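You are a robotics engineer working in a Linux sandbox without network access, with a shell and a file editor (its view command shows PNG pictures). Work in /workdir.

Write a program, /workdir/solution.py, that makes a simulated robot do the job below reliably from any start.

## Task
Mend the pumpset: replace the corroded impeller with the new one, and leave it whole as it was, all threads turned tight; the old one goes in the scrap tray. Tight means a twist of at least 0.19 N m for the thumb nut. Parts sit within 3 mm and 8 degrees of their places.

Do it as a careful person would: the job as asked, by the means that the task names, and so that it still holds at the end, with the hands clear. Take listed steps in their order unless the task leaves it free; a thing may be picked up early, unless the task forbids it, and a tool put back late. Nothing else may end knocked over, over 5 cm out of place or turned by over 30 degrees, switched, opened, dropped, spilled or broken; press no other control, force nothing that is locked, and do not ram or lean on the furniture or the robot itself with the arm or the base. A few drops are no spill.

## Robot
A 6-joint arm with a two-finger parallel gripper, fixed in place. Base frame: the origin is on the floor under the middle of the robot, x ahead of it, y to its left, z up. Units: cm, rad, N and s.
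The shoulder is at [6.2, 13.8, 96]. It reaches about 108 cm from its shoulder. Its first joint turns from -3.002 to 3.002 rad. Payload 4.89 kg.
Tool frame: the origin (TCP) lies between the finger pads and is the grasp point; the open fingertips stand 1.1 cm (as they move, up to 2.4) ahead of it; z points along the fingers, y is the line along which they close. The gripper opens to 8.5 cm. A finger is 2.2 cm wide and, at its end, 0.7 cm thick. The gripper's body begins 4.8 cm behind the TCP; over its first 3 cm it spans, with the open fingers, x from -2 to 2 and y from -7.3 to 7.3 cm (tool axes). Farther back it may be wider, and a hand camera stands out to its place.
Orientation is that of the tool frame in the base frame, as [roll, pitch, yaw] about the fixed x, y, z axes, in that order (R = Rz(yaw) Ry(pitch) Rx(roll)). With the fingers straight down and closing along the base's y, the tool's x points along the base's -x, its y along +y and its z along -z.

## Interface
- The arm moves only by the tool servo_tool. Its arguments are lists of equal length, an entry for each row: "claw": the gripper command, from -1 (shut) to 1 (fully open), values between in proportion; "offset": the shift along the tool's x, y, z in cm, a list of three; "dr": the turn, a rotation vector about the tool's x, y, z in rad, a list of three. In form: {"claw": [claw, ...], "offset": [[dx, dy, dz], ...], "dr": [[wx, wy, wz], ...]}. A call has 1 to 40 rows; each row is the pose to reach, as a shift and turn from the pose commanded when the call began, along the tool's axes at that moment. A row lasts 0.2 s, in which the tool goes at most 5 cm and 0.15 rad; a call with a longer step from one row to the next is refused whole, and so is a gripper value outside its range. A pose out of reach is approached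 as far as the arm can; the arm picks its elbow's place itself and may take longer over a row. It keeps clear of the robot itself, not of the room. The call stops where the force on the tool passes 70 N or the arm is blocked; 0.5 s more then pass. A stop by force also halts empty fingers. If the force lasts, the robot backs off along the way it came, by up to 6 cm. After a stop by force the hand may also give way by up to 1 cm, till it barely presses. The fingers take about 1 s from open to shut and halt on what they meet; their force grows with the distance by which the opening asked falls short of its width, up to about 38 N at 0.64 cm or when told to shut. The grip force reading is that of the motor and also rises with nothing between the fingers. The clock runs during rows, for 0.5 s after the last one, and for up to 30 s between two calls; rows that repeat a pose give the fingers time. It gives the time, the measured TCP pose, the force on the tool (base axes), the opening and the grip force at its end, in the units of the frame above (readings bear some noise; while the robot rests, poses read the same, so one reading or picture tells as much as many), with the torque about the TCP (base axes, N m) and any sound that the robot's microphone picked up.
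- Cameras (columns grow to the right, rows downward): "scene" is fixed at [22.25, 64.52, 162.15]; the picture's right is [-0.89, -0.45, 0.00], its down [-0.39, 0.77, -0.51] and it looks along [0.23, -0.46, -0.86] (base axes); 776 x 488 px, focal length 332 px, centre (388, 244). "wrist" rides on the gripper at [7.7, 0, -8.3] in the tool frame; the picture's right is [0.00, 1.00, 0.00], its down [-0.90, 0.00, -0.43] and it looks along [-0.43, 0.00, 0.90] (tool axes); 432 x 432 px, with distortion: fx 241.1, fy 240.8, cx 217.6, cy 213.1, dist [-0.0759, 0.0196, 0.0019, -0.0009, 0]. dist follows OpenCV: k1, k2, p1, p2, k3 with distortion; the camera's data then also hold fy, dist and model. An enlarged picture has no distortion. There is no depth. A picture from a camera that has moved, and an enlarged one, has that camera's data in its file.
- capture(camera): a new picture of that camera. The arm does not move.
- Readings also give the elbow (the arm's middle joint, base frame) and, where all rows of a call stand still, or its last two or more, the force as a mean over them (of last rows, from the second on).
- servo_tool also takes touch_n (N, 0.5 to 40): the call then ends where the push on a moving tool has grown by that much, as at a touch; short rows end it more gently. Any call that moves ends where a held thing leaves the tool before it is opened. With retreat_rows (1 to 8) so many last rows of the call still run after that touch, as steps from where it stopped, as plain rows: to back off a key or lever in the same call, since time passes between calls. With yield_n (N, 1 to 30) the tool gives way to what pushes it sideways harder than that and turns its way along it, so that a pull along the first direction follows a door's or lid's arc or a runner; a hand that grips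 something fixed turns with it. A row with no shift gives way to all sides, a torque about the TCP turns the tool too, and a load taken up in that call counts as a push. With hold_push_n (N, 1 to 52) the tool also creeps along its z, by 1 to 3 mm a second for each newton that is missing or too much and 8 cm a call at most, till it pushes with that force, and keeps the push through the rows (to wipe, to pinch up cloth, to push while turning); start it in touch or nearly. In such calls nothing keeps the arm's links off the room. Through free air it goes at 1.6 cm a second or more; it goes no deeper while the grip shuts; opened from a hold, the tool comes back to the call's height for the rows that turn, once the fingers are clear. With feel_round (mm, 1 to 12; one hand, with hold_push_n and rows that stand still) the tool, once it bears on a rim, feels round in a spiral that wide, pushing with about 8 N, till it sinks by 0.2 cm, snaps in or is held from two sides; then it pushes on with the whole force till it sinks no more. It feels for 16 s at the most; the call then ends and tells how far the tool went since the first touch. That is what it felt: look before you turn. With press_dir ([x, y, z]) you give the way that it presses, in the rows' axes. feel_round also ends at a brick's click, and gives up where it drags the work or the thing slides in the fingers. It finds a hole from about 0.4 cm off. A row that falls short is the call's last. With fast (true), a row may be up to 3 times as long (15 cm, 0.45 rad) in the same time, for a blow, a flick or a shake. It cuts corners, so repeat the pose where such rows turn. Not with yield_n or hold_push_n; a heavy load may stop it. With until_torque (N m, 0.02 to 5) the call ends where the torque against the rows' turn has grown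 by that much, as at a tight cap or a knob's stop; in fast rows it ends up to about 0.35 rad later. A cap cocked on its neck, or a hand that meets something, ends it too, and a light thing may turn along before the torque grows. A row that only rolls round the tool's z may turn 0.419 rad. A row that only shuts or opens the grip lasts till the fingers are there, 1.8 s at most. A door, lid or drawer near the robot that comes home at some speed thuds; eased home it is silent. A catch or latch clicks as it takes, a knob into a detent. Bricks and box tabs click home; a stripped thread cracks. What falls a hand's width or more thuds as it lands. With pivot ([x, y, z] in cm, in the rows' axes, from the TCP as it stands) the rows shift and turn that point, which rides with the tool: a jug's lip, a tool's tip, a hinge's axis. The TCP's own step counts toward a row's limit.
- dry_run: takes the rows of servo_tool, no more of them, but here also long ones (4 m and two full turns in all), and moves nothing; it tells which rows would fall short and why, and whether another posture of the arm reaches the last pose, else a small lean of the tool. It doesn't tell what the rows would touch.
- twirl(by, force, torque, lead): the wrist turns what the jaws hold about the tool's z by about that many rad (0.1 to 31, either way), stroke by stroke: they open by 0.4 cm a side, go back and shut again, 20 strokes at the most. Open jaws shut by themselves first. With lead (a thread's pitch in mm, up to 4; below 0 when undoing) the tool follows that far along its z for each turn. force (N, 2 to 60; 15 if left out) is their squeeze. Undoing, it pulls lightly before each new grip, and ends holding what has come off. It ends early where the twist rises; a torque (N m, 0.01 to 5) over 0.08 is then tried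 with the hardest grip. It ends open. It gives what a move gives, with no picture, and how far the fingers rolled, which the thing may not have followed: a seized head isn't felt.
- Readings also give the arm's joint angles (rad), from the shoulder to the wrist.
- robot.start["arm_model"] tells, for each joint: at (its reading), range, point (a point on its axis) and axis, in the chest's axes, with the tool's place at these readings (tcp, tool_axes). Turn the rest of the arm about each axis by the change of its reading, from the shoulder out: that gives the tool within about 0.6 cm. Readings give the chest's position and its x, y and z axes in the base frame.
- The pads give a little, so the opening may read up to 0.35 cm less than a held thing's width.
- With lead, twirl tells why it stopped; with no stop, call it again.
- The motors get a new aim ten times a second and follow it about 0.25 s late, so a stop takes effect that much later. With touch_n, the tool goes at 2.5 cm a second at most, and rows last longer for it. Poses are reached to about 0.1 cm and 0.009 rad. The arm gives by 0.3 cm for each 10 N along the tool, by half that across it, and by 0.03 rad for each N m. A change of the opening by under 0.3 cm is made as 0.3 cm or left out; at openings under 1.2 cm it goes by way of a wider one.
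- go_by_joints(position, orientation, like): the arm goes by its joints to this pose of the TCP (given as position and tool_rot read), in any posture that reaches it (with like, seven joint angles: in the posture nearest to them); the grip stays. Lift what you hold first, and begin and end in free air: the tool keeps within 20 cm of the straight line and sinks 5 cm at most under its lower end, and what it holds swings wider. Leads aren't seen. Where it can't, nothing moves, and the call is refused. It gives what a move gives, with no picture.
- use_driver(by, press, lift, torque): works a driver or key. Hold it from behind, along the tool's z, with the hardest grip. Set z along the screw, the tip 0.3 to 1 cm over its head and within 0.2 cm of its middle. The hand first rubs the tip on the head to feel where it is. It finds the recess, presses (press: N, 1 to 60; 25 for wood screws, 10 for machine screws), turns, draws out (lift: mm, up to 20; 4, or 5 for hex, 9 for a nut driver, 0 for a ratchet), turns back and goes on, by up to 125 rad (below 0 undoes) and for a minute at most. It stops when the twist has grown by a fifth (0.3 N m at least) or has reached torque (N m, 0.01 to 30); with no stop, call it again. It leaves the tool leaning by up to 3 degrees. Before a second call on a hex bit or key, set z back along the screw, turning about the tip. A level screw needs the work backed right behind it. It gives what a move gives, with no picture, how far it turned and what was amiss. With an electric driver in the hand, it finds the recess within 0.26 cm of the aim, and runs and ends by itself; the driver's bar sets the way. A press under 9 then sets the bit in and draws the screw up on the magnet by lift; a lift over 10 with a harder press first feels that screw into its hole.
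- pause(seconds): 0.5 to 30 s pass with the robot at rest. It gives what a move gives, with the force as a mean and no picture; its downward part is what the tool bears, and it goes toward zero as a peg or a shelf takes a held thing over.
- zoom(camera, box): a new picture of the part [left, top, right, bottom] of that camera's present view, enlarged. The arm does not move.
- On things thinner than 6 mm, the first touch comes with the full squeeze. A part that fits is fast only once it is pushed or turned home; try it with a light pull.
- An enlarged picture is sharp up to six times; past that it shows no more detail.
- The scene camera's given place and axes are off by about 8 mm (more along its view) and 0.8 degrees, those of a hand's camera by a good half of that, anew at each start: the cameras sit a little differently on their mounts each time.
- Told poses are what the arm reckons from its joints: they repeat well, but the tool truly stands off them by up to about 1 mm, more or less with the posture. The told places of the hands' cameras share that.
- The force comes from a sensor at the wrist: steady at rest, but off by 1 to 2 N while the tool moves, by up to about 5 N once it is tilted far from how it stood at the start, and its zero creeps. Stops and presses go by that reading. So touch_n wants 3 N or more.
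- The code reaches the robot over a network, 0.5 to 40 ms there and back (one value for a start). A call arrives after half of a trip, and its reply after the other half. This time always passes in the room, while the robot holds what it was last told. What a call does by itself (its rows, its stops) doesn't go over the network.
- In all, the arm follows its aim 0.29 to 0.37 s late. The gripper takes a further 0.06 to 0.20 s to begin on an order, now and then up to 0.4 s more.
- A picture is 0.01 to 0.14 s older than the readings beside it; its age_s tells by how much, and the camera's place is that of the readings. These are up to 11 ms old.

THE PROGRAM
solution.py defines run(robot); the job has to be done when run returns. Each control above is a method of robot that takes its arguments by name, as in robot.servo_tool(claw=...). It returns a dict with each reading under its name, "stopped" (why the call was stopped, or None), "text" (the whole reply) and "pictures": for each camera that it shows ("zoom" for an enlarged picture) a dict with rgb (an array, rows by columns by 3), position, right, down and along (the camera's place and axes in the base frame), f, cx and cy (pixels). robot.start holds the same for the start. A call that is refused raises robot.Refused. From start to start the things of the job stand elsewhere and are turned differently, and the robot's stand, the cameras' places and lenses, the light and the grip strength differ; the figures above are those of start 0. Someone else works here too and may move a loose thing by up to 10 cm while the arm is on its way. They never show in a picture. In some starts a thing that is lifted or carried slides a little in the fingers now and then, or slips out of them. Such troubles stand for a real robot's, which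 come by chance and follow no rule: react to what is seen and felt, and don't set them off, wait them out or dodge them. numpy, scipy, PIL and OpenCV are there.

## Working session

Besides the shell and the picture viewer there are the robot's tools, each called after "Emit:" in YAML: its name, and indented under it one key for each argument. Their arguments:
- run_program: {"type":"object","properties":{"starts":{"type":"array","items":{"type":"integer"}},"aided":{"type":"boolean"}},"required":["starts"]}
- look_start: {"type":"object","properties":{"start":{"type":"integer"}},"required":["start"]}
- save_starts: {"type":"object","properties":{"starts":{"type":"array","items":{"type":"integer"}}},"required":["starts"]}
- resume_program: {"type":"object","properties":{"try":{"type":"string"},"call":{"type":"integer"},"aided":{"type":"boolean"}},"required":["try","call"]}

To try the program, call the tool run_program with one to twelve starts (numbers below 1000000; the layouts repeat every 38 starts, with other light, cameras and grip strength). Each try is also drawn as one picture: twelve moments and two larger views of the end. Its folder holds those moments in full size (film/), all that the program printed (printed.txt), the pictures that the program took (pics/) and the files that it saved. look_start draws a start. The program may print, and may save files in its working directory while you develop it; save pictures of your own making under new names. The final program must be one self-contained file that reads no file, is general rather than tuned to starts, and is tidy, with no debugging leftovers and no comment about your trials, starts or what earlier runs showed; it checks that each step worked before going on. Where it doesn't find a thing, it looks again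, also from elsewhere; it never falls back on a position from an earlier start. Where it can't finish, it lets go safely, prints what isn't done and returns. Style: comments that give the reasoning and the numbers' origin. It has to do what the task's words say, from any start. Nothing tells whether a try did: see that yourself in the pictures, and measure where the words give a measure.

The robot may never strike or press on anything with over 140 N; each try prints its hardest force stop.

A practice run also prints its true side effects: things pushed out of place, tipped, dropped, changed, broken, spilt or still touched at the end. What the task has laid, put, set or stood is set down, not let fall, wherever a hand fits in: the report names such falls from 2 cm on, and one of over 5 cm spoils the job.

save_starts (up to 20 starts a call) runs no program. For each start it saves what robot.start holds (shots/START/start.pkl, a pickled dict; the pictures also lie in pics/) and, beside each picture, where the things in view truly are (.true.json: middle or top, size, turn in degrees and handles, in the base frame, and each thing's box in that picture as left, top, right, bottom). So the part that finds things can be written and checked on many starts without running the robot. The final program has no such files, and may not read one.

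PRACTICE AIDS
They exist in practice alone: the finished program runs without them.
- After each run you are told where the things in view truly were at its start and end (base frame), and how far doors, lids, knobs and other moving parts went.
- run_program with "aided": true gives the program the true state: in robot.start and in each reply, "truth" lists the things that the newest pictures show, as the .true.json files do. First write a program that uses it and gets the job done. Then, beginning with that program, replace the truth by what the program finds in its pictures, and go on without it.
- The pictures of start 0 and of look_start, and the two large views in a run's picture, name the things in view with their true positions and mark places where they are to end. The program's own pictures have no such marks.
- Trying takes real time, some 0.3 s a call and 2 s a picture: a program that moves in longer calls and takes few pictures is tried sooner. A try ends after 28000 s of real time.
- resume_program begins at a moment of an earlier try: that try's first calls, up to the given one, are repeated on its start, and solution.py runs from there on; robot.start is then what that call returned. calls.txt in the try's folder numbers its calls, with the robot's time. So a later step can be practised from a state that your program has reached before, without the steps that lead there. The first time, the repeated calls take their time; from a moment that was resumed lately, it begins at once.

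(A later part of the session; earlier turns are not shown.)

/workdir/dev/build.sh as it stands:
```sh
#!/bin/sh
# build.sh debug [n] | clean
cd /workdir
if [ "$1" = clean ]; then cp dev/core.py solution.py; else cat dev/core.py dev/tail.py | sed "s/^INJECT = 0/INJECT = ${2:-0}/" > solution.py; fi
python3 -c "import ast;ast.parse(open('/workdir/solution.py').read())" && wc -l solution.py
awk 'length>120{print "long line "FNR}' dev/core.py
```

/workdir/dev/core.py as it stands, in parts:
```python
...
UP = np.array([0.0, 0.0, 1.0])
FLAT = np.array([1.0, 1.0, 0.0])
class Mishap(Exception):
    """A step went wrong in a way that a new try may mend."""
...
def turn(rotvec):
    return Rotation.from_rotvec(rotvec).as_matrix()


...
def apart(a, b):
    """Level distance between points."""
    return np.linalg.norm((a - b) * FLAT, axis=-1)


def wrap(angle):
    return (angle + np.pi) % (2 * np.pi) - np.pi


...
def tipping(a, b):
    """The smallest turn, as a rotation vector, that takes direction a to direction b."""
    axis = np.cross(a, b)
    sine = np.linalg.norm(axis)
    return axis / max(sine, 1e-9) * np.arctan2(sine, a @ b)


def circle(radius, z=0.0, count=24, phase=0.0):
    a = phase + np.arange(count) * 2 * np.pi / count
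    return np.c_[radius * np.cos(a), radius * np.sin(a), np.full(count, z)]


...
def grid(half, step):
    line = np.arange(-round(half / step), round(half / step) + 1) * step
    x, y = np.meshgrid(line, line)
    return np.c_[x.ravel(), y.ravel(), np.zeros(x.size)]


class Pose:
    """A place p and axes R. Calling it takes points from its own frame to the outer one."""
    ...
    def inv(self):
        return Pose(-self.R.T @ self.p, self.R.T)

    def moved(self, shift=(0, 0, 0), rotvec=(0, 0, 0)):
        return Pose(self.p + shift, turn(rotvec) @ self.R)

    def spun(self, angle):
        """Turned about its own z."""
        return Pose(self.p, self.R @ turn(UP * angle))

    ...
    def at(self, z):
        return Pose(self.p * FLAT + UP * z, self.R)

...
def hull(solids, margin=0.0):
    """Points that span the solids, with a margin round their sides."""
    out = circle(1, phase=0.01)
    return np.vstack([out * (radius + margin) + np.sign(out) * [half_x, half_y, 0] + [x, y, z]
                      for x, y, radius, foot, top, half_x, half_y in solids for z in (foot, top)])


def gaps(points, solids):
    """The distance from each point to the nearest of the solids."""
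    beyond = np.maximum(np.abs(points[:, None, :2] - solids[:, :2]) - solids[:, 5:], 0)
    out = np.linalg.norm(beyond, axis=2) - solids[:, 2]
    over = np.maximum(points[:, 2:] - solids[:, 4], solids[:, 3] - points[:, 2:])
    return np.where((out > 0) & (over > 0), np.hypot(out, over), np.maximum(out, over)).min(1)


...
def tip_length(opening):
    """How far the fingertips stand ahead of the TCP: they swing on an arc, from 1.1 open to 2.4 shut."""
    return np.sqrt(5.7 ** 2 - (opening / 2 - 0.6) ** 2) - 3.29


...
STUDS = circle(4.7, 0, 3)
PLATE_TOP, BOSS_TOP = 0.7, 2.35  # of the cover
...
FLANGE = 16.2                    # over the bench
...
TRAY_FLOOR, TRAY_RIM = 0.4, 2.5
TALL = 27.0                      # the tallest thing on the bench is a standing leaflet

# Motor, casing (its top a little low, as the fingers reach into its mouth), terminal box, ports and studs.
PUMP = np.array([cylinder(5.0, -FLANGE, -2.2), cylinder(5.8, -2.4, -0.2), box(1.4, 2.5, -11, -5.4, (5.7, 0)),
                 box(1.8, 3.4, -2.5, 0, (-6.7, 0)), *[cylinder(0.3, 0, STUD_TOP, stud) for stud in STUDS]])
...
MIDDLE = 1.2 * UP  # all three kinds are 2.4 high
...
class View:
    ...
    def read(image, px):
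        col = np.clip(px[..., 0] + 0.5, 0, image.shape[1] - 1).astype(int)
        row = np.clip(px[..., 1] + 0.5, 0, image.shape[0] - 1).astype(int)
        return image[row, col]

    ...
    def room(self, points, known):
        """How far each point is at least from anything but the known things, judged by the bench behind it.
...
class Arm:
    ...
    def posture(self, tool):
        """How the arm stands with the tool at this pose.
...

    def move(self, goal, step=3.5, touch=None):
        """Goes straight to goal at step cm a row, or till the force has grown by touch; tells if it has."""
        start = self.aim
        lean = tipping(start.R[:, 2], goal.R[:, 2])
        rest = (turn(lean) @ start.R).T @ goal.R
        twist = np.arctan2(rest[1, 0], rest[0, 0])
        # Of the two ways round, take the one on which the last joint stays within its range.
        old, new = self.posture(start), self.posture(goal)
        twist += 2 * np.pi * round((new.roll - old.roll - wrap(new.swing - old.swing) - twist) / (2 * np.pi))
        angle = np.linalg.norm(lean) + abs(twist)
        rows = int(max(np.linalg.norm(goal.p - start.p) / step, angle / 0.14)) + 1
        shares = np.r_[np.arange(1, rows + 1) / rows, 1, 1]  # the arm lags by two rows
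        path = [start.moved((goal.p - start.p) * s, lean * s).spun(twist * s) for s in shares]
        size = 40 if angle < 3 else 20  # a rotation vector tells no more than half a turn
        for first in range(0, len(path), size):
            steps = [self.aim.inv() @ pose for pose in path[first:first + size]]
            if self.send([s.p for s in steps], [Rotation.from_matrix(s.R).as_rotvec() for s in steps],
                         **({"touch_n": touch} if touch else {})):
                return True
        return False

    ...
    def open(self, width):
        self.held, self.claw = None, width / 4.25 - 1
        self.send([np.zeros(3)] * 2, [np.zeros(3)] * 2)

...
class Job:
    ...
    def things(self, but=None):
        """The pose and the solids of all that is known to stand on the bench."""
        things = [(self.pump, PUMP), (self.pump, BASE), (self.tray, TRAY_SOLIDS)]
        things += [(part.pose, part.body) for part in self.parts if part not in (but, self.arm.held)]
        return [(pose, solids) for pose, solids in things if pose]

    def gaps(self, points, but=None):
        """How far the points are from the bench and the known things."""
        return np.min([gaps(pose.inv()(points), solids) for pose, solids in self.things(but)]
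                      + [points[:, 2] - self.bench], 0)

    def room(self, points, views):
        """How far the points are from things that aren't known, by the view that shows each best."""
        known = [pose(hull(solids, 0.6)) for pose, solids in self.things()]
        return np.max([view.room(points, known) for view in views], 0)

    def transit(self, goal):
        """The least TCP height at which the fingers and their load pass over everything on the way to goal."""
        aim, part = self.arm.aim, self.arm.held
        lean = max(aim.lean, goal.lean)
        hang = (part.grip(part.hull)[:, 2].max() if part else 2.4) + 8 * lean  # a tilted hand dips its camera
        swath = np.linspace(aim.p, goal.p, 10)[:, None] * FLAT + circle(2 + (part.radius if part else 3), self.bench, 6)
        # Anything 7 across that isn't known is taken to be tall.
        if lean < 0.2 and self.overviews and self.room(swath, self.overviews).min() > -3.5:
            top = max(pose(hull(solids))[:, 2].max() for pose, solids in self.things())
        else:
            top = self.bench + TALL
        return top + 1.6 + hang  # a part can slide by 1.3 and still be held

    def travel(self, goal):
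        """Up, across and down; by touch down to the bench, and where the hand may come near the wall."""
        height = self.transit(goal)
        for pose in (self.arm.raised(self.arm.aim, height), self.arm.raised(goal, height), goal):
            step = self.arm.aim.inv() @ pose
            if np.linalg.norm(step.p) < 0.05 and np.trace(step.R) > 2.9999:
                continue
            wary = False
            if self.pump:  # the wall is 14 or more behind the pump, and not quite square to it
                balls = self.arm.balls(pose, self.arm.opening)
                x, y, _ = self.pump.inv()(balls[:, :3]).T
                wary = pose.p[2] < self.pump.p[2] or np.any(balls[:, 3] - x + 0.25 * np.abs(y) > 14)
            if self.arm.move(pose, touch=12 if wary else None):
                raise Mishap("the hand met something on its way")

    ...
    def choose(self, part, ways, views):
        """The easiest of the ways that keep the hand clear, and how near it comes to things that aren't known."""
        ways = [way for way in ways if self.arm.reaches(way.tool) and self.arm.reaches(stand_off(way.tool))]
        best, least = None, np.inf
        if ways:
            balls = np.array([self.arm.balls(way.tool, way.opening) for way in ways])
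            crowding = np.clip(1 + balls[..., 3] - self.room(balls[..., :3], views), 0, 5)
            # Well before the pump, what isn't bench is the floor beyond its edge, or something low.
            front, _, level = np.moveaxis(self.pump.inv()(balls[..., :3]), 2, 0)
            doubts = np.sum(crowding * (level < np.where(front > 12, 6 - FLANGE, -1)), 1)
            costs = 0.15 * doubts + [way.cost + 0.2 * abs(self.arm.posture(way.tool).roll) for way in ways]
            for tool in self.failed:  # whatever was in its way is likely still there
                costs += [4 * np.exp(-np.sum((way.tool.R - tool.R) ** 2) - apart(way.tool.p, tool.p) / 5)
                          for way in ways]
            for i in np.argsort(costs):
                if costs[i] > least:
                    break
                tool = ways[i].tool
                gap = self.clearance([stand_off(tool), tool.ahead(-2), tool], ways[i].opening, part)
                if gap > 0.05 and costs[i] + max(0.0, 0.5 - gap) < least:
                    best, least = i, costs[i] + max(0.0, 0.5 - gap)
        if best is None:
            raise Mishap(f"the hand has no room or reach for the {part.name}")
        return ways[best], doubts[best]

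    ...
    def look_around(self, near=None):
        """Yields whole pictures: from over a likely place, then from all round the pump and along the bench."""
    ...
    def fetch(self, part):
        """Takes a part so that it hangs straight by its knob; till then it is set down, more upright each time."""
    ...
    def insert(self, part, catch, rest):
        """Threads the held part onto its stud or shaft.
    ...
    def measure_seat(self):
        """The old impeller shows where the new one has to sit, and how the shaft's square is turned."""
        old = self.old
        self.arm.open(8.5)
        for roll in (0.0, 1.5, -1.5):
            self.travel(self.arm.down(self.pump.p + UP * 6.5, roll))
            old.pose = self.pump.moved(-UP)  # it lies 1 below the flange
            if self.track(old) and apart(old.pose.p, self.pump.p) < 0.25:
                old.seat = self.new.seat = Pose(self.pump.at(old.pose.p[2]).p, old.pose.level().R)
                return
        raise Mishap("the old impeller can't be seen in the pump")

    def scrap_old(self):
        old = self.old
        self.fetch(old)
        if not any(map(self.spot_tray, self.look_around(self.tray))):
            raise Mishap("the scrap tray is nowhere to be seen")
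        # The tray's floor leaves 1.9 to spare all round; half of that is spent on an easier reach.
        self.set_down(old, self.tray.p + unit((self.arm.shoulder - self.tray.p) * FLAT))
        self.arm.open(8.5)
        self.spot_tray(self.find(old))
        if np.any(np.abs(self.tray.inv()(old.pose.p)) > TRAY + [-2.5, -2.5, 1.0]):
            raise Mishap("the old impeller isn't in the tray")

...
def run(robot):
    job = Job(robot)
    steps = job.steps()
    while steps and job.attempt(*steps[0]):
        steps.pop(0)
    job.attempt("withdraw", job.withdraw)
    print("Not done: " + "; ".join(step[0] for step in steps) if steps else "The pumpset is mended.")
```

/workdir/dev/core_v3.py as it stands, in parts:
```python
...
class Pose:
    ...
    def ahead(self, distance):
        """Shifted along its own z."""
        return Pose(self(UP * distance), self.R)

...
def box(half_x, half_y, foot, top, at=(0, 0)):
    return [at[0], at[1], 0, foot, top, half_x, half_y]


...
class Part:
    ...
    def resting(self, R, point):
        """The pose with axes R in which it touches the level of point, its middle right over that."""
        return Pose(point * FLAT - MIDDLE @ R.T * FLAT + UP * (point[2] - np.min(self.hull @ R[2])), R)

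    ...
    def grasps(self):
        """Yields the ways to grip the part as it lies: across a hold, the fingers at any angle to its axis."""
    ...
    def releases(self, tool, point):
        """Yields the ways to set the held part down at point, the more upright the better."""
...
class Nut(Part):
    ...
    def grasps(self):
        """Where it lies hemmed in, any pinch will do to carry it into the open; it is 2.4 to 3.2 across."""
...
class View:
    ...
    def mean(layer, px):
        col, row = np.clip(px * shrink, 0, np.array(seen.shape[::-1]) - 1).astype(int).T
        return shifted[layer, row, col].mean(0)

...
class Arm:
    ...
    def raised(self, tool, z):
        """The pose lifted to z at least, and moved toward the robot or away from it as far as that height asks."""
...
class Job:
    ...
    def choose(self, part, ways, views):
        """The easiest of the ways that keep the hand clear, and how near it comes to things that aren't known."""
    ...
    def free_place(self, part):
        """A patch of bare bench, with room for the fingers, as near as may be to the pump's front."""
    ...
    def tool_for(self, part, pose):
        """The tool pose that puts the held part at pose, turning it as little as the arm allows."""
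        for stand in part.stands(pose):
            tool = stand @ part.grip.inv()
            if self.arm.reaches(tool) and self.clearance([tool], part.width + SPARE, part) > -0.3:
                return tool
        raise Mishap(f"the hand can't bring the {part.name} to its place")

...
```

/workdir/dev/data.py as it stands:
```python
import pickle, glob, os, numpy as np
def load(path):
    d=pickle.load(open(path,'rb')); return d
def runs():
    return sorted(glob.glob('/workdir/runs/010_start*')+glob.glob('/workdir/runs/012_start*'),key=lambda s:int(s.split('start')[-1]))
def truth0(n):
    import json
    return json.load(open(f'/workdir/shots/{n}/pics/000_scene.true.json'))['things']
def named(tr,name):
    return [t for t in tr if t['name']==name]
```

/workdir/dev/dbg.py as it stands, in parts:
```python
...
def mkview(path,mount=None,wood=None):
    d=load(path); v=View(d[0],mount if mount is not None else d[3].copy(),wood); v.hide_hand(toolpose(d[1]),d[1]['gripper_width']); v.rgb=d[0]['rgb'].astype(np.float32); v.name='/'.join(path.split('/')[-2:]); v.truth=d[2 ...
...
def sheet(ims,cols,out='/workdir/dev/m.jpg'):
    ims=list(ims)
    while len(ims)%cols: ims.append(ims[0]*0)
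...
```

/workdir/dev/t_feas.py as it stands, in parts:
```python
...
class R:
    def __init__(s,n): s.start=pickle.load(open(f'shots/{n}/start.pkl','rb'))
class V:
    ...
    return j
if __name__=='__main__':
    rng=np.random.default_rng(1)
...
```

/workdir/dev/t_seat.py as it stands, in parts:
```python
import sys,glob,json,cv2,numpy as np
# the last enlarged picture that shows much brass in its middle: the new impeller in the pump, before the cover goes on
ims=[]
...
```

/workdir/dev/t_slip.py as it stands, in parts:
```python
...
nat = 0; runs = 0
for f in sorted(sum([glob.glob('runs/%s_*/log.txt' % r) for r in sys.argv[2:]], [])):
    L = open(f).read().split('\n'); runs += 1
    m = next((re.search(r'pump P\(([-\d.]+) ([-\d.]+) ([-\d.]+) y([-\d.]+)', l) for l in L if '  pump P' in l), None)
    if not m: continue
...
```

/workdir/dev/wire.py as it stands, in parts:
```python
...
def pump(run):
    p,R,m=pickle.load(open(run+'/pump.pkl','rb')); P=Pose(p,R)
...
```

```bash
cd /workdir && python3 dev/t_slip.py n 010 011 012 013 014 015 016 017 018 019 020 021 022 023 2>&1 | cut -c1-130 | tail -50
```

```text
013_start11  422.3  nat new impe insert from [-22, 11, 6] at [-22, 11, 23] -> ([-21, 11, 0], '0.2')
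014_start1/  342.7  nat cover remove_cover from [0, 0, 20] at [0, 0, 22] -> ([0, 0, 16], '0.3')
014_start15  469.3  nat cover take from [-18, 14, 3] at [-19, 14, 6] -> ([-18, 14, 0], '0.1')
014_start20  430.1  nat new impe insert from [-12, -10, 6] at [-12, -10, 19] -> ([-11, -9, 0], '0.2')
014_start22  384.1  nat corroded scrap_old from [0, 0, 19] at [0, 0, 21] -> ([0, 0, 17], '1.9')
014_start29  476.5  nat cover insert from [-14, 15, 6] at [-14, 15, 25] -> ([-26, 16, 0], '0.1')
014_start3/  319.2  nat thumb nu set_down from [-4, 20, 7] at [-4, 21, 5] -> ([-3, 21, 0], '0.0')
014_start3/  502.2  nat cover insert from [-19, 10, 6] at [-19, 10, 25] -> ([-19, 9, 0], '0.0')
014_start6/  225.1  nat thumb nu set_down from [-2, 4, 25] at [-1, 19, 25] -> LOST
014_start8/  347.2  nat cover set_down from [0, 0, 22] at [0, 0, 25] -> LOST
014_start9/  422.0  nat corroded scrap_old from [-17, -5, 34] at [-5, -1, 34] -> ([-18, -2, 0], '0.0')
014_start9/  733.8  nat corroded scrap_old from [-19, 9, 40] at [-6, 12, 40] -> LOST
017_start1/  510.0  nat corroded scrap_old from [18, -11, 6] at [18, -11, 17] -> ([19, -11, 0], '0.0')
017_start15  540.1  nat new impe set_down from [-11, 35, 38] at [11, 17, 38] -> ([12, 16, 0], '7.9')
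017_start6/  462.9  nat corroded lift from [0, 0, 19] at [0, 0, 21] -> ([0, 0, 16], '6.5')
017_start6/  616.3  nat new impe insert from [-3, 16, 23] at [0, 3, 23] -> ([-4, 6, 20], '62.6')
017_start6/  807.7  nat thumb nu insert from [18, 1, 6] at [18, 1, 16] -> ([24, 11, 1], '67.0')
017_start8/  526.6  nat corroded set_down from [1, -14, 8] at [1, -14, 37] -> ([1, -12, 3], '-40.9')
017_start9/  646.3  nat cover lift from [17, 10, 3] at [17, 10, 5] -> ([17, 10, 0], '0.0')
017_start9/  830.3  nat thumb nu insert from [23, 3, 6] at [23, 3, 24] -> ([28, 6, 3], '-0.5')
018_start34  238.1  nat thumb nu set_down from [23, 3, 24] at [23, 3, 10] -> ([14, -12, 3], '-0.3')
018_start34  897.2  nat thumb nu insert from [20, -6, 6] at [20, -6, 24] -> LOST
018_start35  540.7  nat thumb nu insert from [18, 1, 6] at [18, 1, 23] -> ([33, -5, 1], '-89.7')
020_start35  516.2  nat thumb nu lift from [18, 1, 3] at [18, 1, 6] -> LOST
021_start1/  247.4  nat thumb nu set_down from [19, -5, 7] at [19, -5, 5] -> ([19, -5, 0], '0.0')
021_start15  443.7  nat new impe lift from [-7, 15, 4] at [-7, 15, 6] -> ([-7, 14, 0], '0.0')
021_start20  167.3  nat thumb nu set_down from [23, -10, 8] at [22, -10, 23] -> ([25, -3, 1], '66.8')
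021_start20  692.3  nat thumb nu set_down from [19, 3, 40] at [17, 4, 40] -> ([23, -2, 1], '67.6')
021_start20  988.0  nat thumb nu insert from [17, -4, 6] at [17, -4, 24] -> LOST
021_start20 1077.5  nat thumb nu insert from [17, 1, 6] at [17, 1, 24] -> LOST
022_start1/  522.0  nat new impe insert from [-16, 4, 6] at [-16, 4, 18] -> ([-16, 4, 0], '0.0')
022_start15  653.4  nat cover insert from [22, 9, 6] at [22, 9, 18] -> ([22, 9, 0], '0.0')
022_start6/  624.9  nat cover insert from [21, -11, 6] at [21, -11, 17] -> ([21, -11, 0], '0.0')
023_start11  495.4  nat new impe insert from [21, 13, 6] at [21, 13, 19] -> ([21, 14, 0], '0.0')
023_start11  527.2  nat new impe lift from [21, 14, 3] at [21, 14, 5] -> ([21, 14, 0], '0.0')
023_start12  274.4  nat thumb nu set_down from [2, 3, 23] at [2, 3, 34] -> ([0, -9, 1], '-90.0')
023_start12  974.3  nat thumb nu set_down from [26, 1, 39] at [20, 2, 39] -> ([37, 19, 3], '-0.6')
023_start14  581.6  nat new impe insert from [10, 14, 6] at [10, 14, 23] -> ([10, 14, 0], '0.0')
023_start18  383.3  nat thumb nu set_down from [16, 8, 38] at [16, 8, 7] -> ([15, 6, 1], '67.1')
023_start18  486.1  nat cover set_down from [0, 0, 23] at [14, 9, 23] -> ([16, 17, 2], '-0.3')
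023_start18  535.1  nat cover set_down from [24, 26, 50] at [25, 10, 50] -> ([14, -2, 1], '12.8')
023_start4/  544.2  nat corroded scrap_old from [0, 0, 23] at [0, -13, 27] -> ([0, -12, 0], '0.0')
023_start4/ 1009.9  nat thumb nu insert from [23, -5, 24] at [11, -1, 24] -> ([-13, 7, 1], '89.5')
natural 43 in 74
```

```bash
cd /workdir && cat > dev/t_map.py <<'E'
import sys; sys.path.insert(0,'dev')
from dbg import *
import re
# bench maps in the pump's frame from the survey pictures of logged runs
def job_of(run):
    L=open(run+'/log.txt').read(); n=int(run.split('start')[-1])%38
    class R: start=pickle.load(open(f'shots/{n}/start.pkl','rb'))
    j=Job(R); px,py,pz,yaw=map(float,re.search(r'pump P\(([-\d.]+) ([-\d.]+) ([-\d.]+) y([-\d.]+)',L).groups())
    j.pump=Pose([px,py,pz]).spun(np.radians(yaw)); j.bench=pz-FLANGE
    sv=L[L.index('> survey'):L.index('< survey')]
    j.overviews=[mkview(f'{run}/v{int(k):03d}.pkl') for k in re.findall(r'#(\d+) capture',sv)]
    t=truth0(n); j.new.pose=Pose(np.array(named(t,'new impeller')[0]['centre'])-MIDDLE) if named(t,'new impeller') else None
    j.tray=Pose(j.pump(np.array([-.5,-27,0]))).at(74.4).spun(np.radians(yaw+90))
    j.cover.pose=j.cover.seat=j.pump
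    for nut,stud in zip(j.nuts,STUDS): nut.pose=nut.seat=j.pump@Pose(stud+UP*PLATE_TOP)
    return j
def logged():
    out={}
    for r in sorted(glob.glob('runs/0[12]*_start*')):
        n=int(r.split('start')[-1])
        if n<38 and int(r[5:8])>=14 and os.path.exists(r+'/log.txt') and '< survey' in open(r+'/log.txt').read(): out[n]=r
    return out
if __name__=='__main__':
    ims=[]
    for n,r in sorted(logged().items()):
        j=job_of(r); g=grid(50,0.5)+[10,0,-FLANGE]; P=j.pump(g); room=j.room(P,j.overviews)
        im=np.zeros((len(g),3),np.uint8); im[room>0]=(90,160,200); im[room>5]=(120,200,230); im[(room<=0)&(room>-90)]=(60,60,160); im[room<-90]=(50,50,50)
        im[np.min([gaps(p.inv()(P+UP*.4),s) for p,s in j.things()],0)<0]=(200,90,0)
        im[np.abs(np.abs(apart(P,j.arm.shoulder)-60)-24)<.3]=(0,120,0)
        im=im.reshape(201,201,3).transpose(1,0,2).copy()
        line=j.room(j.pump(np.c_[np.arange(12,60),np.zeros(48),np.full(48,-FLANGE)]),j.overviews)
        cv2.putText(im,'%d e%d'%(n,12+np.argmax(line<0)),(2,14),0,.5,(255,255,255),1); ims.append(im)
    sheet(ims,8); print(len(ims))
E
python3 dev/t_map.py
```

```text
37
```

View /workdir/dev/m.jpg

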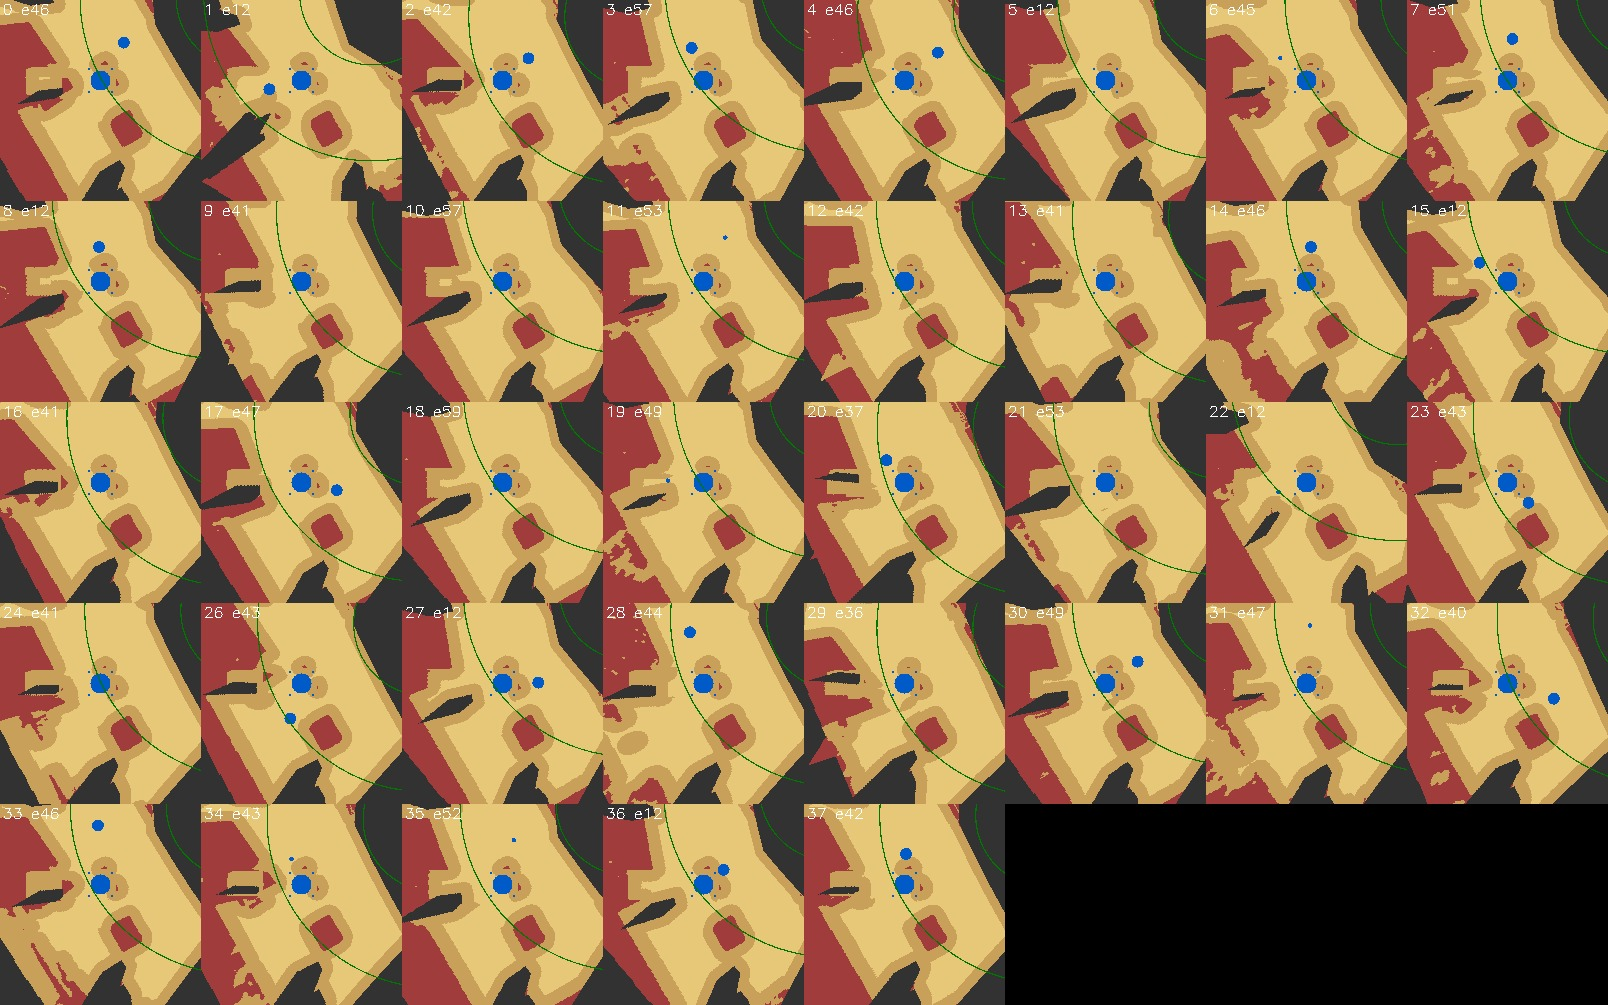

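```bash
cd /workdir && sed -i "s/r'pump P\\\\(/r'  pump P\\\\(/" dev/t_map.py && grep -n "pump P" dev/t_map.py | cut -c1-160; python3 - <<'E'
p='dev/core.py'; s=open(p).read()
old=s[s.index('    def move(self, goal, step=3.5, touch=None):'):s.index('        for first in range(0, len(path), size):')]
new='''    def line(self, goal, step=3.5):
        """The poses of a straight move to goal, at most step cm and 0.14 rad apart, and its whole turn."""
        start = self.aim
        lean = tipping(start.R[:, 2], goal.R[:, 2])
        rest = (turn(lean) @ start.R).T @ goal.R
        twist = np.arctan2(rest[1, 0], rest[0, 0])
        # Of the two ways round, take the one on which the last joint stays within its range.
        old, new = self.posture(start), self.posture(goal)
        twist += 2 * np.pi * round((new.roll - old.roll - wrap(new.swing - old.swing) - twist) / (2 * np.pi))
        angle = np.linalg.norm(lean) + abs(twist)
        rows = int(max(np.linalg.norm(goal.p - start.p) / step, angle / 0.14)) + 1
        shares = np.arange(1, rows + 1) / rows
        return [start.moved((goal.p - start.p) * s, lean * s).spun(twist * s) for s in shares], angle

    def move(self, goal, step=3.5, touch=None):
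        """Goes straight to goal at step cm a row, or till the force has grown by touch; tells if it has."""
        path, angle = self.line(goal, step)
        path += path[-1:] * 2           # the arm lags by two rows
        size = 40 if angle < 3 else 20  # a rotation vector tells no more than half a turn
'''
s=s.replace(old,new)
old=s[s.index('    def transit(self, goal):'):s.index('    def travel(self, goal):')]
new='''    def skyline(self, points, radii):
        """The greatest height of anything that stands within these radii of the points."""
        feet = points * FLAT + UP * self.bench
        if not self.overviews:
            return np.full(len(feet), self.bench + TALL)
        # Anything 7 across that isn't known is taken to be tall, but for the floor before the bench.
        rims = feet[:, None] + (radii[:, None, None] + 3.5) * circle(1, 0, 8)
        tall = (self.room(rims, self.overviews) < -3.5) & (self.pump.inv()(rims)[..., 0] < OPEN_FRONT)
        tops = self.bench + np.where(tall.any(1), TALL, LOOSE)
        for pose, solids in self.things():
            corners = pose(hull(solids))
            near = apart(feet, pose.p) < radii + apart(corners, pose.p).max()
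            tops[near] = np.maximum(tops[near], corners[:, 2].max())
        return tops

    def transit(self, goal):
        """The least TCP height at which the hand and its load pass over everything on the way to goal.

        A load goes no higher than that: the farther it falls if it slips, the farther it bounces and rolls."""
        arm, part, needs = self.arm, self.arm.held, []
        for pose in [arm.aim, *arm.line(goal)[0]]:
            load = (pose @ part.grip)(part.hull[::2]) if part else pose(tip_length(0) * UP[None])
            needs.append(np.vstack([arm.balls(pose, arm.opening), np.c_[load, np.zeros(len(load))]])
                         - [0, 0, pose.p[2], 0])
        balls = np.vstack(needs)
        tops = self.skyline(balls[:, :3], balls[:, 3] + 1.6)
        if not part:  # an empty hand has no cause to stay low
            tops = np.maximum(tops, self.bench + FLANGE + PLATE_TOP + 2 * MIDDLE[2])
        return np.max(tops + balls[:, 3] - balls[:, 2]) + 1.6  # a part can slide by 1.3 and still be held

'''
s=s.replace(old,new)
s=s.replace('''TALL = 27.0                      # the tallest thing on the bench is a standing leaflet
''','''TALL = 27.0                      # the tallest thing on the bench is a standing leaflet
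LOOSE = 3.0                      # the height of the parts and the tray, which someone may have moved anywhere
OPEN_FRONT = 12.0                # from this far before the pump, what isn't bench is the floor or something low
''')
s=s.replace('''            # Well before the pump, what isn't bench is the floor beyond its edge, or something low.
''','')
s=s.replace("np.where(front > 12, 6 - FLANGE, -1)","np.where(front > OPEN_FRONT, 6 - FLANGE, -1)")
old=s[s.index('        old = self.old\n        self.fetch(old)'):s.index("        # The tray's floor leaves")]
new='''        old = self.old
        if not any(map(self.spot_tray, self.look_around(self.tray))):
            raise Mishap("the scrap tray is nowhere to be seen")
        self.fetch(old)
'''
s=s.replace(old,new)
open(p,'w').write(s)
E
python3 - <<'E'
import json,glob,numpy as np
for n in (0,1,2,3,22):
    for f in glob.glob(f'/workdir/shots/{n}/pics/*.true.json'):
        for t in json.load(open(f))['things']:
            if t['name']=='leaflet': print(n,{k:v for k,v in t.items() if k!='box'})
E
grep -ho "leaflet middle[^;]*" /dev/null; python3 - <<'E'
import pickle,glob
for f in sorted(glob.glob('/workdir/runs/018_start17/v*.pkl')):
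    d=pickle.load(open(f,'rb'))
    l=[t for t in d[2] or [] if t['name']=='leaflet']
    if l: print(l[0]); break
E
```

```text
8:    j=Job(R); px,py,pz,yaw=map(float,re.search(r'  pump P\(([-\d.]+) ([-\d.]+) ([-\d.]+) y([-\d.]+)',L).groups())
{'name': 'leaflet', 'centre': [89.6, 53.3, 87.3], 'size': [42.0, 19.3, 26.5], 'yaw': -53.0, 'tilt': 0, 'foot_top_z': [74.0, 100.5]}
```

```bash
cd /workdir && cat > dev/t_transit.py <<'E'
import sys; sys.path.insert(0,'dev')
from t_map import *
import core_v3, time
rng=np.random.default_rng(int(sys.argv[1])); out={}; worst=[]; tm=[]
def leaflet(run):
    for f in sorted(glob.glob(run+'/v*.pkl'))[:30]:
        l=[t for t in load(f)[2] or [] if t['name']=='leaflet' and t.get('centre')]
        if l: return Pose([*l[0]['centre'][:2],74]).spun(np.radians(l[0]['yaw']))
BOARD=np.array([box(21,.5,0,min(26.5,26.5*(y+10.5)/14),(0,y)) for y in np.arange(-9.2,9.7,1)])
def check(j,goal,lf,tag,n):
    t=time.time(); h=j.transit(goal); tm.append(time.time()-t); h0=core_v3.Job.transit(j,goal); part=j.arm.held
    a=j.arm.aim; j.arm.aim=j.arm.raised(a,h); path=[j.arm.aim]+j.arm.line(j.arm.raised(goal,h),1.0)[0]; j.arm.aim=a
    B=np.vstack([np.vstack([j.arm.balls(p,j.arm.opening),np.c_[(p@part.grip)(part.hull),np.zeros(len(part.hull))]]) for p in path])
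    g=np.min(j.gaps(B[:,:3])-B[:,3]); gl=np.min(gaps(lf.inv()(B[:,:3]),BOARD)-B[:,3]) if lf else 99
    reach=min(min(j.arm.posture(p).outward,j.arm.posture(p).inward) for p in path)
    out.setdefault(tag,[]).append((h0-74,max(h,a.p[2])-74,g,gl,reach))
    if min(g,gl)<1 or reach<0: print('near',n,tag,np.round(out[tag][-1],1),j.pump.inv()(a.p).round(),j.pump.inv()(goal.p).round())
for n,r in sorted(logged().items())[int(sys.argv[2])::int(sys.argv[3])]:
    lf=leaflet(r)
    for kind,tilt in (('nut',67),('nut',180),('nut',0),('imp',0),('imp',139),('cov',0)):
        j=job_of(r); part={'nut':j.nuts[0],'imp':j.new,'cov':j.cover}[kind]
        if kind!='nut':
            for k,nut in enumerate(j.nuts): nut.pose=None
        if kind=='imp': j.cover.pose=None; j.new.seat=j.pump.moved(-UP)
        for _ in range(20):
            q=np.array([rng.uniform(-12,32),rng.uniform(-22,26),-FLANGE])
            part.pose=part.resting(turn(UP*rng.uniform(0,6.3))@turn([0,np.radians(tilt),0]),j.pump(q))
            if j.gaps(part.pose(MIDDLE[None]),part).min()>part.radius+.5 and (not lf or gaps(lf.inv()(part.pose.p[None]),BOARD)[0]>part.radius+4): break
        try:
            w,_=j.choose(part,part.grasps(),j.overviews)
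            j.arm.held,part.grip,part.bite=part,w.tool.inv()@w.pose,w.width; j.arm.state=dict(j.arm.state,gripper_width=w.width)
            j.arm.aim=w.tool.ahead(-2.6-6*w.tool.lean); part.pose=j.arm.aim@part.grip
            if tilt==0: check(j,j.tool_for(part,part.seat).moved(UP*3.4),lf,kind+' to pump',n)
            w,_=j.choose(part,part.releases(j.arm.aim,j.free_place(part)),j.overviews)
            check(j,w.tool.moved(UP*3.8),lf,'%s %d park'%(kind,tilt),n)
        except Mishap as e: pass
for k,v in out.items():
    v=np.array(v); print(k,len(v),'old',np.percentile(v[:,0],[10,50,90]).round(),'new',np.percentile(v[:,1],[10,50,75,90,100]).round(),'gaps',v[:,2:].min(0).round(1))
print('time',np.mean(tm).round(2),np.max(tm).round(2))
E
(timeout 560 python3 dev/t_transit.py 1 0 2 > /tmp/a.txt 2>&1 & timeout 560 python3 dev/t_transit.py 2 1 2 > /tmp/b.txt 2>&1; wait); cat /tmp/a.txt /tmp/b.txt | cut -c1-200
```

```text
nut 67 park 17 old [37. 40. 40.] new [ 8. 18. 18. 21. 23.] gaps [ 2.2 18.3  8.3]
nut 180 park 15 old [38. 38. 38.] new [16. 16. 16. 22. 23.] gaps [ 3.9 24.8  4.5]
nut to pump 16 old [24. 24. 30.] new [23. 23. 23. 23. 24.] gaps [ 1.8 19.8  0.5]
nut 0 park 16 old [24. 24. 30.] new [10. 13. 22. 23. 23.] gaps [ 3.  19.6  0.5]
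imp to pump 18 old [23. 23. 23.] new [23. 23. 23. 23. 32.] gaps [ 1.6 16.1  0.4]
imp 0 park 18 old [23. 23. 23.] new [13. 13. 15. 23. 32.] gaps [ 3.4 14.7  0.4]
imp 139 park 16 old [39. 39. 40.] new [ 8. 18. 21. 23. 24.] gaps [ 4.  18.2  0.9]
cov to pump 18 old [23. 23. 42.] new [23. 23. 23. 23. 32.] gaps [1.6 7.9 0.3]
cov 0 park 18 old [23. 23. 42.] new [ 8. 23. 24. 25. 32.] gaps [2.1 8.  0.3]
time 0.02 0.03
nut 67 park 16 old [38. 40. 40.] new [ 8. 12. 20. 23. 23.] gaps [2.3 8.6 0.4]
nut 180 park 15 old [38. 38. 38.] new [16. 16. 19. 23. 24.] gaps [ 1.9 15.8  1.3]
nut to pump 17 old [24. 24. 36.] new [23. 23. 23. 24. 31.] gaps [ 1.6 11.3  0.4]
nut 0 park 17 old [24. 24. 36.] new [13. 19. 23. 23. 31.] gaps [ 2.  11.   0.4]
imp 139 park 15 old [39. 39. 40.] new [ 9. 18. 20. 22. 31.] gaps [ 3.5 11.4  0.3]
cov to pump 17 old [23. 23. 39.] new [23. 23. 23. 23. 24.] gaps [ 1.6 11.1  0.3]
cov 0 park 17 old [23. 23. 39.] new [ 8. 23. 23. 24. 27.] gaps [ 1.6 11.8  0.5]
imp to pump 17 old [23. 23. 37.] new [23. 23. 23. 27. 32.] gaps [1.6 9.3 0.3]
imp 0 park 17 old [23. 23. 37.] new [12. 15. 23. 27. 32.] gaps [2.9 9.3 0.3]
time 0.01 0.03
```

```bash
cd /workdir && python3 - <<'E'
p='dev/core.py'; s=open(p).read()
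old=s[s.index("                if gap > 0.05 and costs[i] + max(0.0, 0.5 - gap) < least:"):s.index("        if best is None:")]
new='''                cost = costs[i] + max(0.0, 0.5 - gap)
                if self.arm.held:  # a way that swings the wrist over the pump lifts the load with it
                    cost += 0.06 * (self.transit(tool) - self.bench)
                if gap > 0.05 and cost < least:
                    best, least = i, cost
'''
s=s.replace(old,new); open(p,'w').write(s)
E
(timeout 560 python3 dev/t_transit.py 1 0 2 > /tmp/a.txt 2>&1 & timeout 560 python3 dev/t_transit.py 2 1 2 > /tmp/b.txt 2>&1; wait); cat /tmp/a.txt /tmp/b.txt | cut -c1-200
```

```text
nut 67 park 17 old [37. 40. 40.] new [ 8.  8.  8. 19. 23.] gaps [ 2.2 18.3  8.3]
nut 180 park 15 old [38. 38. 38.] new [ 8.  8.  8. 22. 23.] gaps [ 2.3 22.8  4.5]
nut to pump 16 old [24. 24. 30.] new [23. 23. 23. 23. 24.] gaps [ 1.8 19.8  0.5]
nut 0 park 16 old [24. 24. 30.] new [ 7. 13. 22. 23. 23.] gaps [ 3.  19.6  0.5]
imp to pump 18 old [23. 23. 23.] new [23. 23. 23. 23. 32.] gaps [ 1.6 16.1  0.4]
imp 0 park 18 old [23. 23. 23.] new [ 8.  8. 15. 23. 32.] gaps [ 3.4 14.7  0.4]
imp 139 park 16 old [39. 39. 40.] new [ 8.  9. 20. 23. 24.] gaps [ 4.  18.2  0.9]
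cov to pump 18 old [23. 23. 42.] new [23. 23. 23. 23. 32.] gaps [1.6 7.9 0.3]
cov 0 park 18 old [23. 23. 42.] new [ 8. 23. 24. 25. 32.] gaps [2.1 8.  0.3]
time 0.02 0.03
nut 67 park 16 old [38. 40. 40.] new [ 8.  8. 16. 23. 23.] gaps [2.3 8.6 0.4]
nut 180 park 15 old [38. 38. 38.] new [ 8.  8. 15. 23. 24.] gaps [ 1.9 15.8  1.3]
nut to pump 17 old [24. 24. 36.] new [23. 23. 23. 24. 31.] gaps [ 1.6 11.3  0.4]
nut 0 park 17 old [24. 24. 36.] new [ 7. 15. 23. 23. 31.] gaps [ 2.  11.   0.4]
imp 139 park 15 old [39. 39. 40.] new [ 8.  9. 17. 21. 31.] gaps [ 3.5 10.5  0.3]
cov to pump 17 old [23. 23. 39.] new [23. 23. 23. 23. 24.] gaps [ 1.6 11.1  0.3]
cov 0 park 17 old [23. 23. 39.] new [ 8. 23. 23. 24. 24.] gaps [ 1.6 11.5  0.3]
imp to pump 17 old [23. 23. 37.] new [23. 23. 23. 27. 32.] gaps [1.6 9.3 0.3]
imp 0 park 17 old [23. 23. 37.] new [ 8. 15. 23. 27. 32.] gaps [2.9 9.3 0.3]
time 0.02 0.04
```

```bash
cd /workdir && sh dev/build.sh debug 3
```

```text
1480 solution.py
```

Emit:
run_program:
  starts: [1,2,9,14,20,22,29,32]
  aided: true

```text
start 1: the program ran to its end; ended at 1612 s after 704 calls; force stops 0; side effects: none; picture: runs/036_start1/film.png
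truly, at the start (base frame, cm): new impeller middle [74.4, 16.2, 75.2], turned 160.0 degrees; pump cover middle [58.5, 20.0, 91.4], turned -90.0 degrees; thumb nut middle [53.8, 20.0, 92.1], turned -90.0 degrees; thumb nut middle [60.9, 15.9, 92.1], turned -90.0 degrees; thumb nut middle [60.8, 24.1, 92.1], turned -90.0 degrees; scrap tray top [59.0, 47.0, 74.4], turned -90.0 degrees
truly, at the end (base frame, cm): pump cover middle [58.6, 20.0, 91.4], turned -90.0 degrees; thumb nut middle [53.8, 20.0, 92.1], turned 40.0 degrees; thumb nut middle [60.8, 15.9, 92.1], turned -61.0 degrees; thumb nut middle [60.8, 24.1, 92.1], turned 9.0 degrees; corroded impeller middle [58.4, 46.1, 75.6], turned 172.0 degrees; scrap tray top [59.0, 47.2, 74.4], turned -90.0 degrees; scrap tray middle [59.0, 47.2, 75.2], turned -90.0 degrees
put the old impeller in the scrap tray: the corroded impeller slipped out of the fingers
put the old impeller in the scrap tray: the corroded impeller slipped out of the fingers
put the old impeller in the scrap tray: the corroded impeller is no longer where it was
run on nut 2: the thumb nut is no longer where it was
run on nut 2: the thumb nut slipped out of the fingers
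The pumpset is mended.

start 2: the program ran to its end; ended at 1282 s after 599 calls; force stops 0; side effects: none; picture: runs/036_start2/film.png
truly, at the start (base frame, cm): new impeller middle [52.9, 34.1, 75.2], turned 13.0 degrees; pump cover middle [62.6, 48.5, 91.4], turned -45.0 degrees; thumb nut middle [59.2, 45.1, 92.1], turned -45.0 degrees; thumb nut middle [67.1, 47.2, 92.1], turned -45.0 degrees; thumb nut middle [61.3, 53.0, 92.1], turned -45.0 degrees; scrap tray top [43.8, 67.9, 74.4], turned -45.0 degrees
truly, at the end (base frame, cm): pump cover middle [62.6, 48.6, 91.4], turned -45.0 degrees; thumb nut middle [59.2, 45.1, 92.1], turned 42.0 degrees; thumb nut middle [67.1, 47.2, 92.1], turned 78.0 degrees; thumb nut middle [61.3, 53.0, 92.1], turned 90.0 degrees; corroded impeller middle [43.4, 66.9, 75.6], turned -30.0 degrees; scrap tray top [43.8, 67.9, 74.4], turned -45.0 degrees; scrap tray middle [43.8, 67.9, 75.2], turned -45.0 degrees; leaflet middle [98.4, 48.6, 87.3], turned -32.0 degrees
take off nut 1: the thumb nut slipped out of the fingers
take off nut 3: the thumb nut slipped out of the fingers
press the new impeller home: the new impeller slipped out of the fingers
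The pumpset is mended.

start 9: the program ran to its end; ended at 1453 s after 634 calls; force stops 0; side effects: sparepump worn was dropped, not set down; sparepump impeller was dropped, not set down; sparepump cover was dropped, not set down; picture: runs/036_start9/film.png
truly, at the start (base frame, cm): new impeller middle [85.7, 38.0, 75.2], turned 9.0 degrees; pump cover middle [66.1, 52.0, 91.4], turned -45.0 degrees; thumb nut middle [62.8, 48.6, 92.1], turned -45.0 degrees; thumb nut middle [70.7, 50.8, 92.1], turned -45.0 degrees; thumb nut middle [64.9, 56.5, 92.1], turned -45.0 degrees; scrap tray top [47.4, 71.4, 74.4], turned -45.0 degrees
truly, at the end (base frame, cm): pump cover middle [66.1, 52.0, 91.4], turned -45.0 degrees; thumb nut middle [62.8, 48.6, 92.1], turned 68.0 degrees; thumb nut middle [70.7, 50.8, 92.1], turned 63.0 degrees; thumb nut middle [64.9, 56.5, 92.1], turned 78.0 degrees; corroded impeller middle [46.8, 70.5, 75.6], turned -100.0 degrees; scrap tray top [47.4, 71.4, 74.4], turned -45.0 degrees; scrap tray middle [47.4, 71.4, 75.2], turned -45.0 degrees
take off the cover: the cover slipped out of the fingers
put the old impeller in the scrap tray: the corroded impeller slipped out of the fingers
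put the old impeller in the scrap tray: the corroded impeller slipped out of the fingers
press the new impeller home: the new impeller slipped out of the fingers
The pumpset is mended.

start 14: the program ran to its end; ended at 1236 s after 573 calls; force stops 0; side effects: none; picture: runs/036_start14/film.png
truly, at the start (base frame, cm): new impeller middle [68.7, 42.1, 75.2], turned 90.0 degrees; pump cover middle [66.1, 59.0, 91.4], turned -45.0 degrees; thumb nut middle [62.8, 55.7, 92.1], turned -45.0 degrees; thumb nut middle [70.7, 57.8, 92.1], turned -45.0 degrees; thumb nut middle [64.9, 63.6, 92.1], turned -45.0 degrees; scrap tray top [47.4, 78.5, 74.4], turned -45.0 degrees
truly, at the end (base frame, cm): pump cover middle [66.2, 59.0, 91.4], turned -45.0 degrees; thumb nut middle [62.8, 55.7, 92.1], turned 136.0 degrees; thumb nut middle [70.7, 57.8, 92.1], turned 108.0 degrees; thumb nut middle [64.9, 63.6, 92.1], turned 133.0 degrees; corroded impeller middle [47.1, 77.5, 75.6], turned -17.0 degrees; scrap tray top [47.4, 78.5, 74.4], turned -45.0 degrees; scrap tray middle [47.4, 78.5, 75.2], turned -45.0 degrees; leaflet middle [99.8, 70.0, 87.3], turned -46.0 degrees
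take off nut 1: the thumb nut slipped out of the fingers
take off nut 2: the thumb nut slipped out of the fingers
take off nut 3: the thumb nut slipped out of the fingers
The pumpset is mended.

start 20: the program ran to its end; ended at 1276 s after 733 calls; force stops 0; side effects: none; picture: runs/036_start20/film.png
truly, at the start (base frame, cm): new impeller middle [78.4, 36.2, 75.2], turned 1.0 degrees; pump cover middle [66.1, 44.9, 91.4], turned -45.0 degrees; thumb nut middle [62.8, 41.6, 92.1], turned -45.0 degrees; thumb nut middle [70.6, 43.7, 92.1], turned -45.0 degrees; thumb nut middle [64.9, 49.5, 92.1], turned -45.0 degrees; scrap tray top [47.4, 64.4, 74.4], turned -45.0 degrees
truly, at the end (base frame, cm): pump cover middle [66.2, 45.0, 91.4], turned 75.0 degrees; thumb nut middle [53.3, 23.9, 75.1], turned -1.0 degrees; thumb nut middle [63.9, 41.2, 92.1], turned 106.0 degrees; thumb nut middle [51.9, 30.7, 75.2], turned -47.0 degrees; corroded impeller middle [46.8, 63.5, 75.6], turned -75.0 degrees; scrap tray top [47.4, 64.4, 74.4], turned -45.0 degrees
take off nut 1: the thumb nut slipped out of the fingers
take off the cover: the cover slipped out of the fingers
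run on nut 1: the thumb nut slipped out of the fingers
run on nut 1: the thumb nut doesn't go on
run on nut 1: the thumb nut doesn't go on
run on nut 1: the thumb nut doesn't go on
run on nut 1: the thumb nut doesn't go on
run on nut 1: the thumb nut doesn't go on
run on nut 1: the thumb nut doesn't go on
withdraw: the hand has no room or reach for the thumb nut
withdraw: the hand has no room or reach for the thumb nut
withdraw: the hand has no room or reach for the thumb nut
Not done: run on nut 1; run on nut 2; run on nut 3; tighten nut 1; tighten nut 2; tighten nut 3; check the closed pump

start 22: the program ran to its end; ended at 1403 s after 633 calls; force stops 0; side effects: none; picture: runs/036_start22/film.png
truly, at the start (base frame, cm): new impeller middle [87.6, 22.0, 75.2], turned -179.0 degrees; pump cover middle [73.5, 25.0, 91.4], turned -90.0 degrees; thumb nut middle [68.8, 25.0, 92.1], turned -90.0 degrees; thumb nut middle [75.9, 20.9, 92.1], turned -90.0 degrees; thumb nut middle [75.9, 29.1, 92.1], turned -90.0 degrees; scrap tray top [74.0, 52.0, 74.4], turned -90.0 degrees
truly, at the end (base frame, cm): pump cover middle [73.5, 25.1, 91.4], turned -90.0 degrees; thumb nut middle [68.8, 25.0, 92.1], turned 99.0 degrees; thumb nut middle [75.9, 20.9, 92.1], turned 24.0 degrees; thumb nut middle [75.9, 29.1, 92.1], turned -152.0 degrees; corroded impeller middle [73.1, 51.3, 75.6], turned -74.0 degrees; scrap tray top [74.0, 52.0, 74.4], turned -90.0 degrees; scrap tray middle [74.0, 52.0, 75.2], turned -90.0 degrees
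take off nut 2: the thumb nut slipped out of the fingers
take off nut 3: the thumb nut slipped out of the fingers
take off nut 3: the thumb nut slipped out of the fingers
take off nut 3: the thumb nut slipped out of the fingers
press the new impeller home: the new impeller is no longer where it was
The pumpset is mended.

start 29: the program ran to its end; ended at 1308 s after 584 calls; force stops 0; side effects: none; picture: runs/036_start29/film.png
truly, at the start (base frame, cm): new impeller middle [79.8, 39.1, 75.2], turned 31.0 degrees; pump cover middle [66.1, 44.9, 91.4], turned -45.0 degrees; thumb nut middle [62.8, 41.6, 92.1], turned -45.0 degrees; thumb nut middle [70.6, 43.7, 92.1], turned -45.0 degrees; thumb nut middle [64.9, 49.5, 92.1], turned -45.0 degrees; scrap tray top [47.4, 64.4, 74.4], turned -45.0 degrees
truly, at the end (base frame, cm): pump cover middle [66.2, 44.9, 91.4], turned -45.0 degrees; thumb nut middle [62.8, 41.6, 92.1], turned 70.0 degrees; thumb nut middle [70.6, 43.7, 92.1], turned 86.0 degrees; thumb nut middle [64.9, 49.5, 92.1], turned -111.0 degrees; corroded impeller middle [46.4, 63.5, 75.6], turned -104.0 degrees; scrap tray top [47.4, 64.4, 74.4], turned -45.0 degrees; leaflet middle [96.1, 51.5, 87.3], turned -39.0 degrees; scrap tray middle [47.4, 64.4, 75.2], turned -45.0 degrees
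take off nut 1: the thumb nut slipped out of the fingers
take off nut 3: the thumb nut slipped out of the fingers
put the old impeller in the scrap tray: the corroded impeller slipped out of the fingers
put the old impeller in the scrap tray: the corroded impeller slipped out of the fingers
The pumpset is mended.

start 32: the program ran to its end; ended at 1159 s after 530 calls; force stops 0; side effects: none; picture: runs/036_start32/film.png
truly, at the start (base frame, cm): new impeller middle [48.9, 53.7, 75.2], turned -52.0 degrees; pump cover middle [73.2, 52.0, 91.4], turned -45.0 degrees; thumb nut middle [69.9, 48.6, 92.1], turned -45.0 degrees; thumb nut middle [77.7, 50.8, 92.1], turned -45.0 degrees; thumb nut middle [72.0, 56.5, 92.1], turned -45.0 degrees; scrap tray top [54.4, 71.4, 74.4], turned -45.0 degrees
truly, at the end (base frame, cm): pump cover middle [73.2, 52.0, 91.4], turned -45.0 degrees; thumb nut middle [69.9, 48.6, 92.1], turned 4.0 degrees; thumb nut middle [77.7, 50.8, 92.1], turned 60.0 degrees; thumb nut middle [72.0, 56.5, 92.1], turned 54.0 degrees; corroded impeller middle [54.0, 70.6, 75.6], turned -45.0 degrees; scrap tray top [54.4, 71.4, 74.4], turned -45.0 degrees; leaflet middle [103.8, 54.7, 87.3], turned -33.0 degrees; scrap tray middle [54.4, 71.4, 75.2], turned -45.0 degrees
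take off nut 1: the thumb nut slipped out of the fingers
put the cover back: the cover is no longer where it was
run on nut 2: the thumb nut slipped out of the fingers
run on nut 3: the thumb nut slipped out of the fingers
The pumpset is mended.
```

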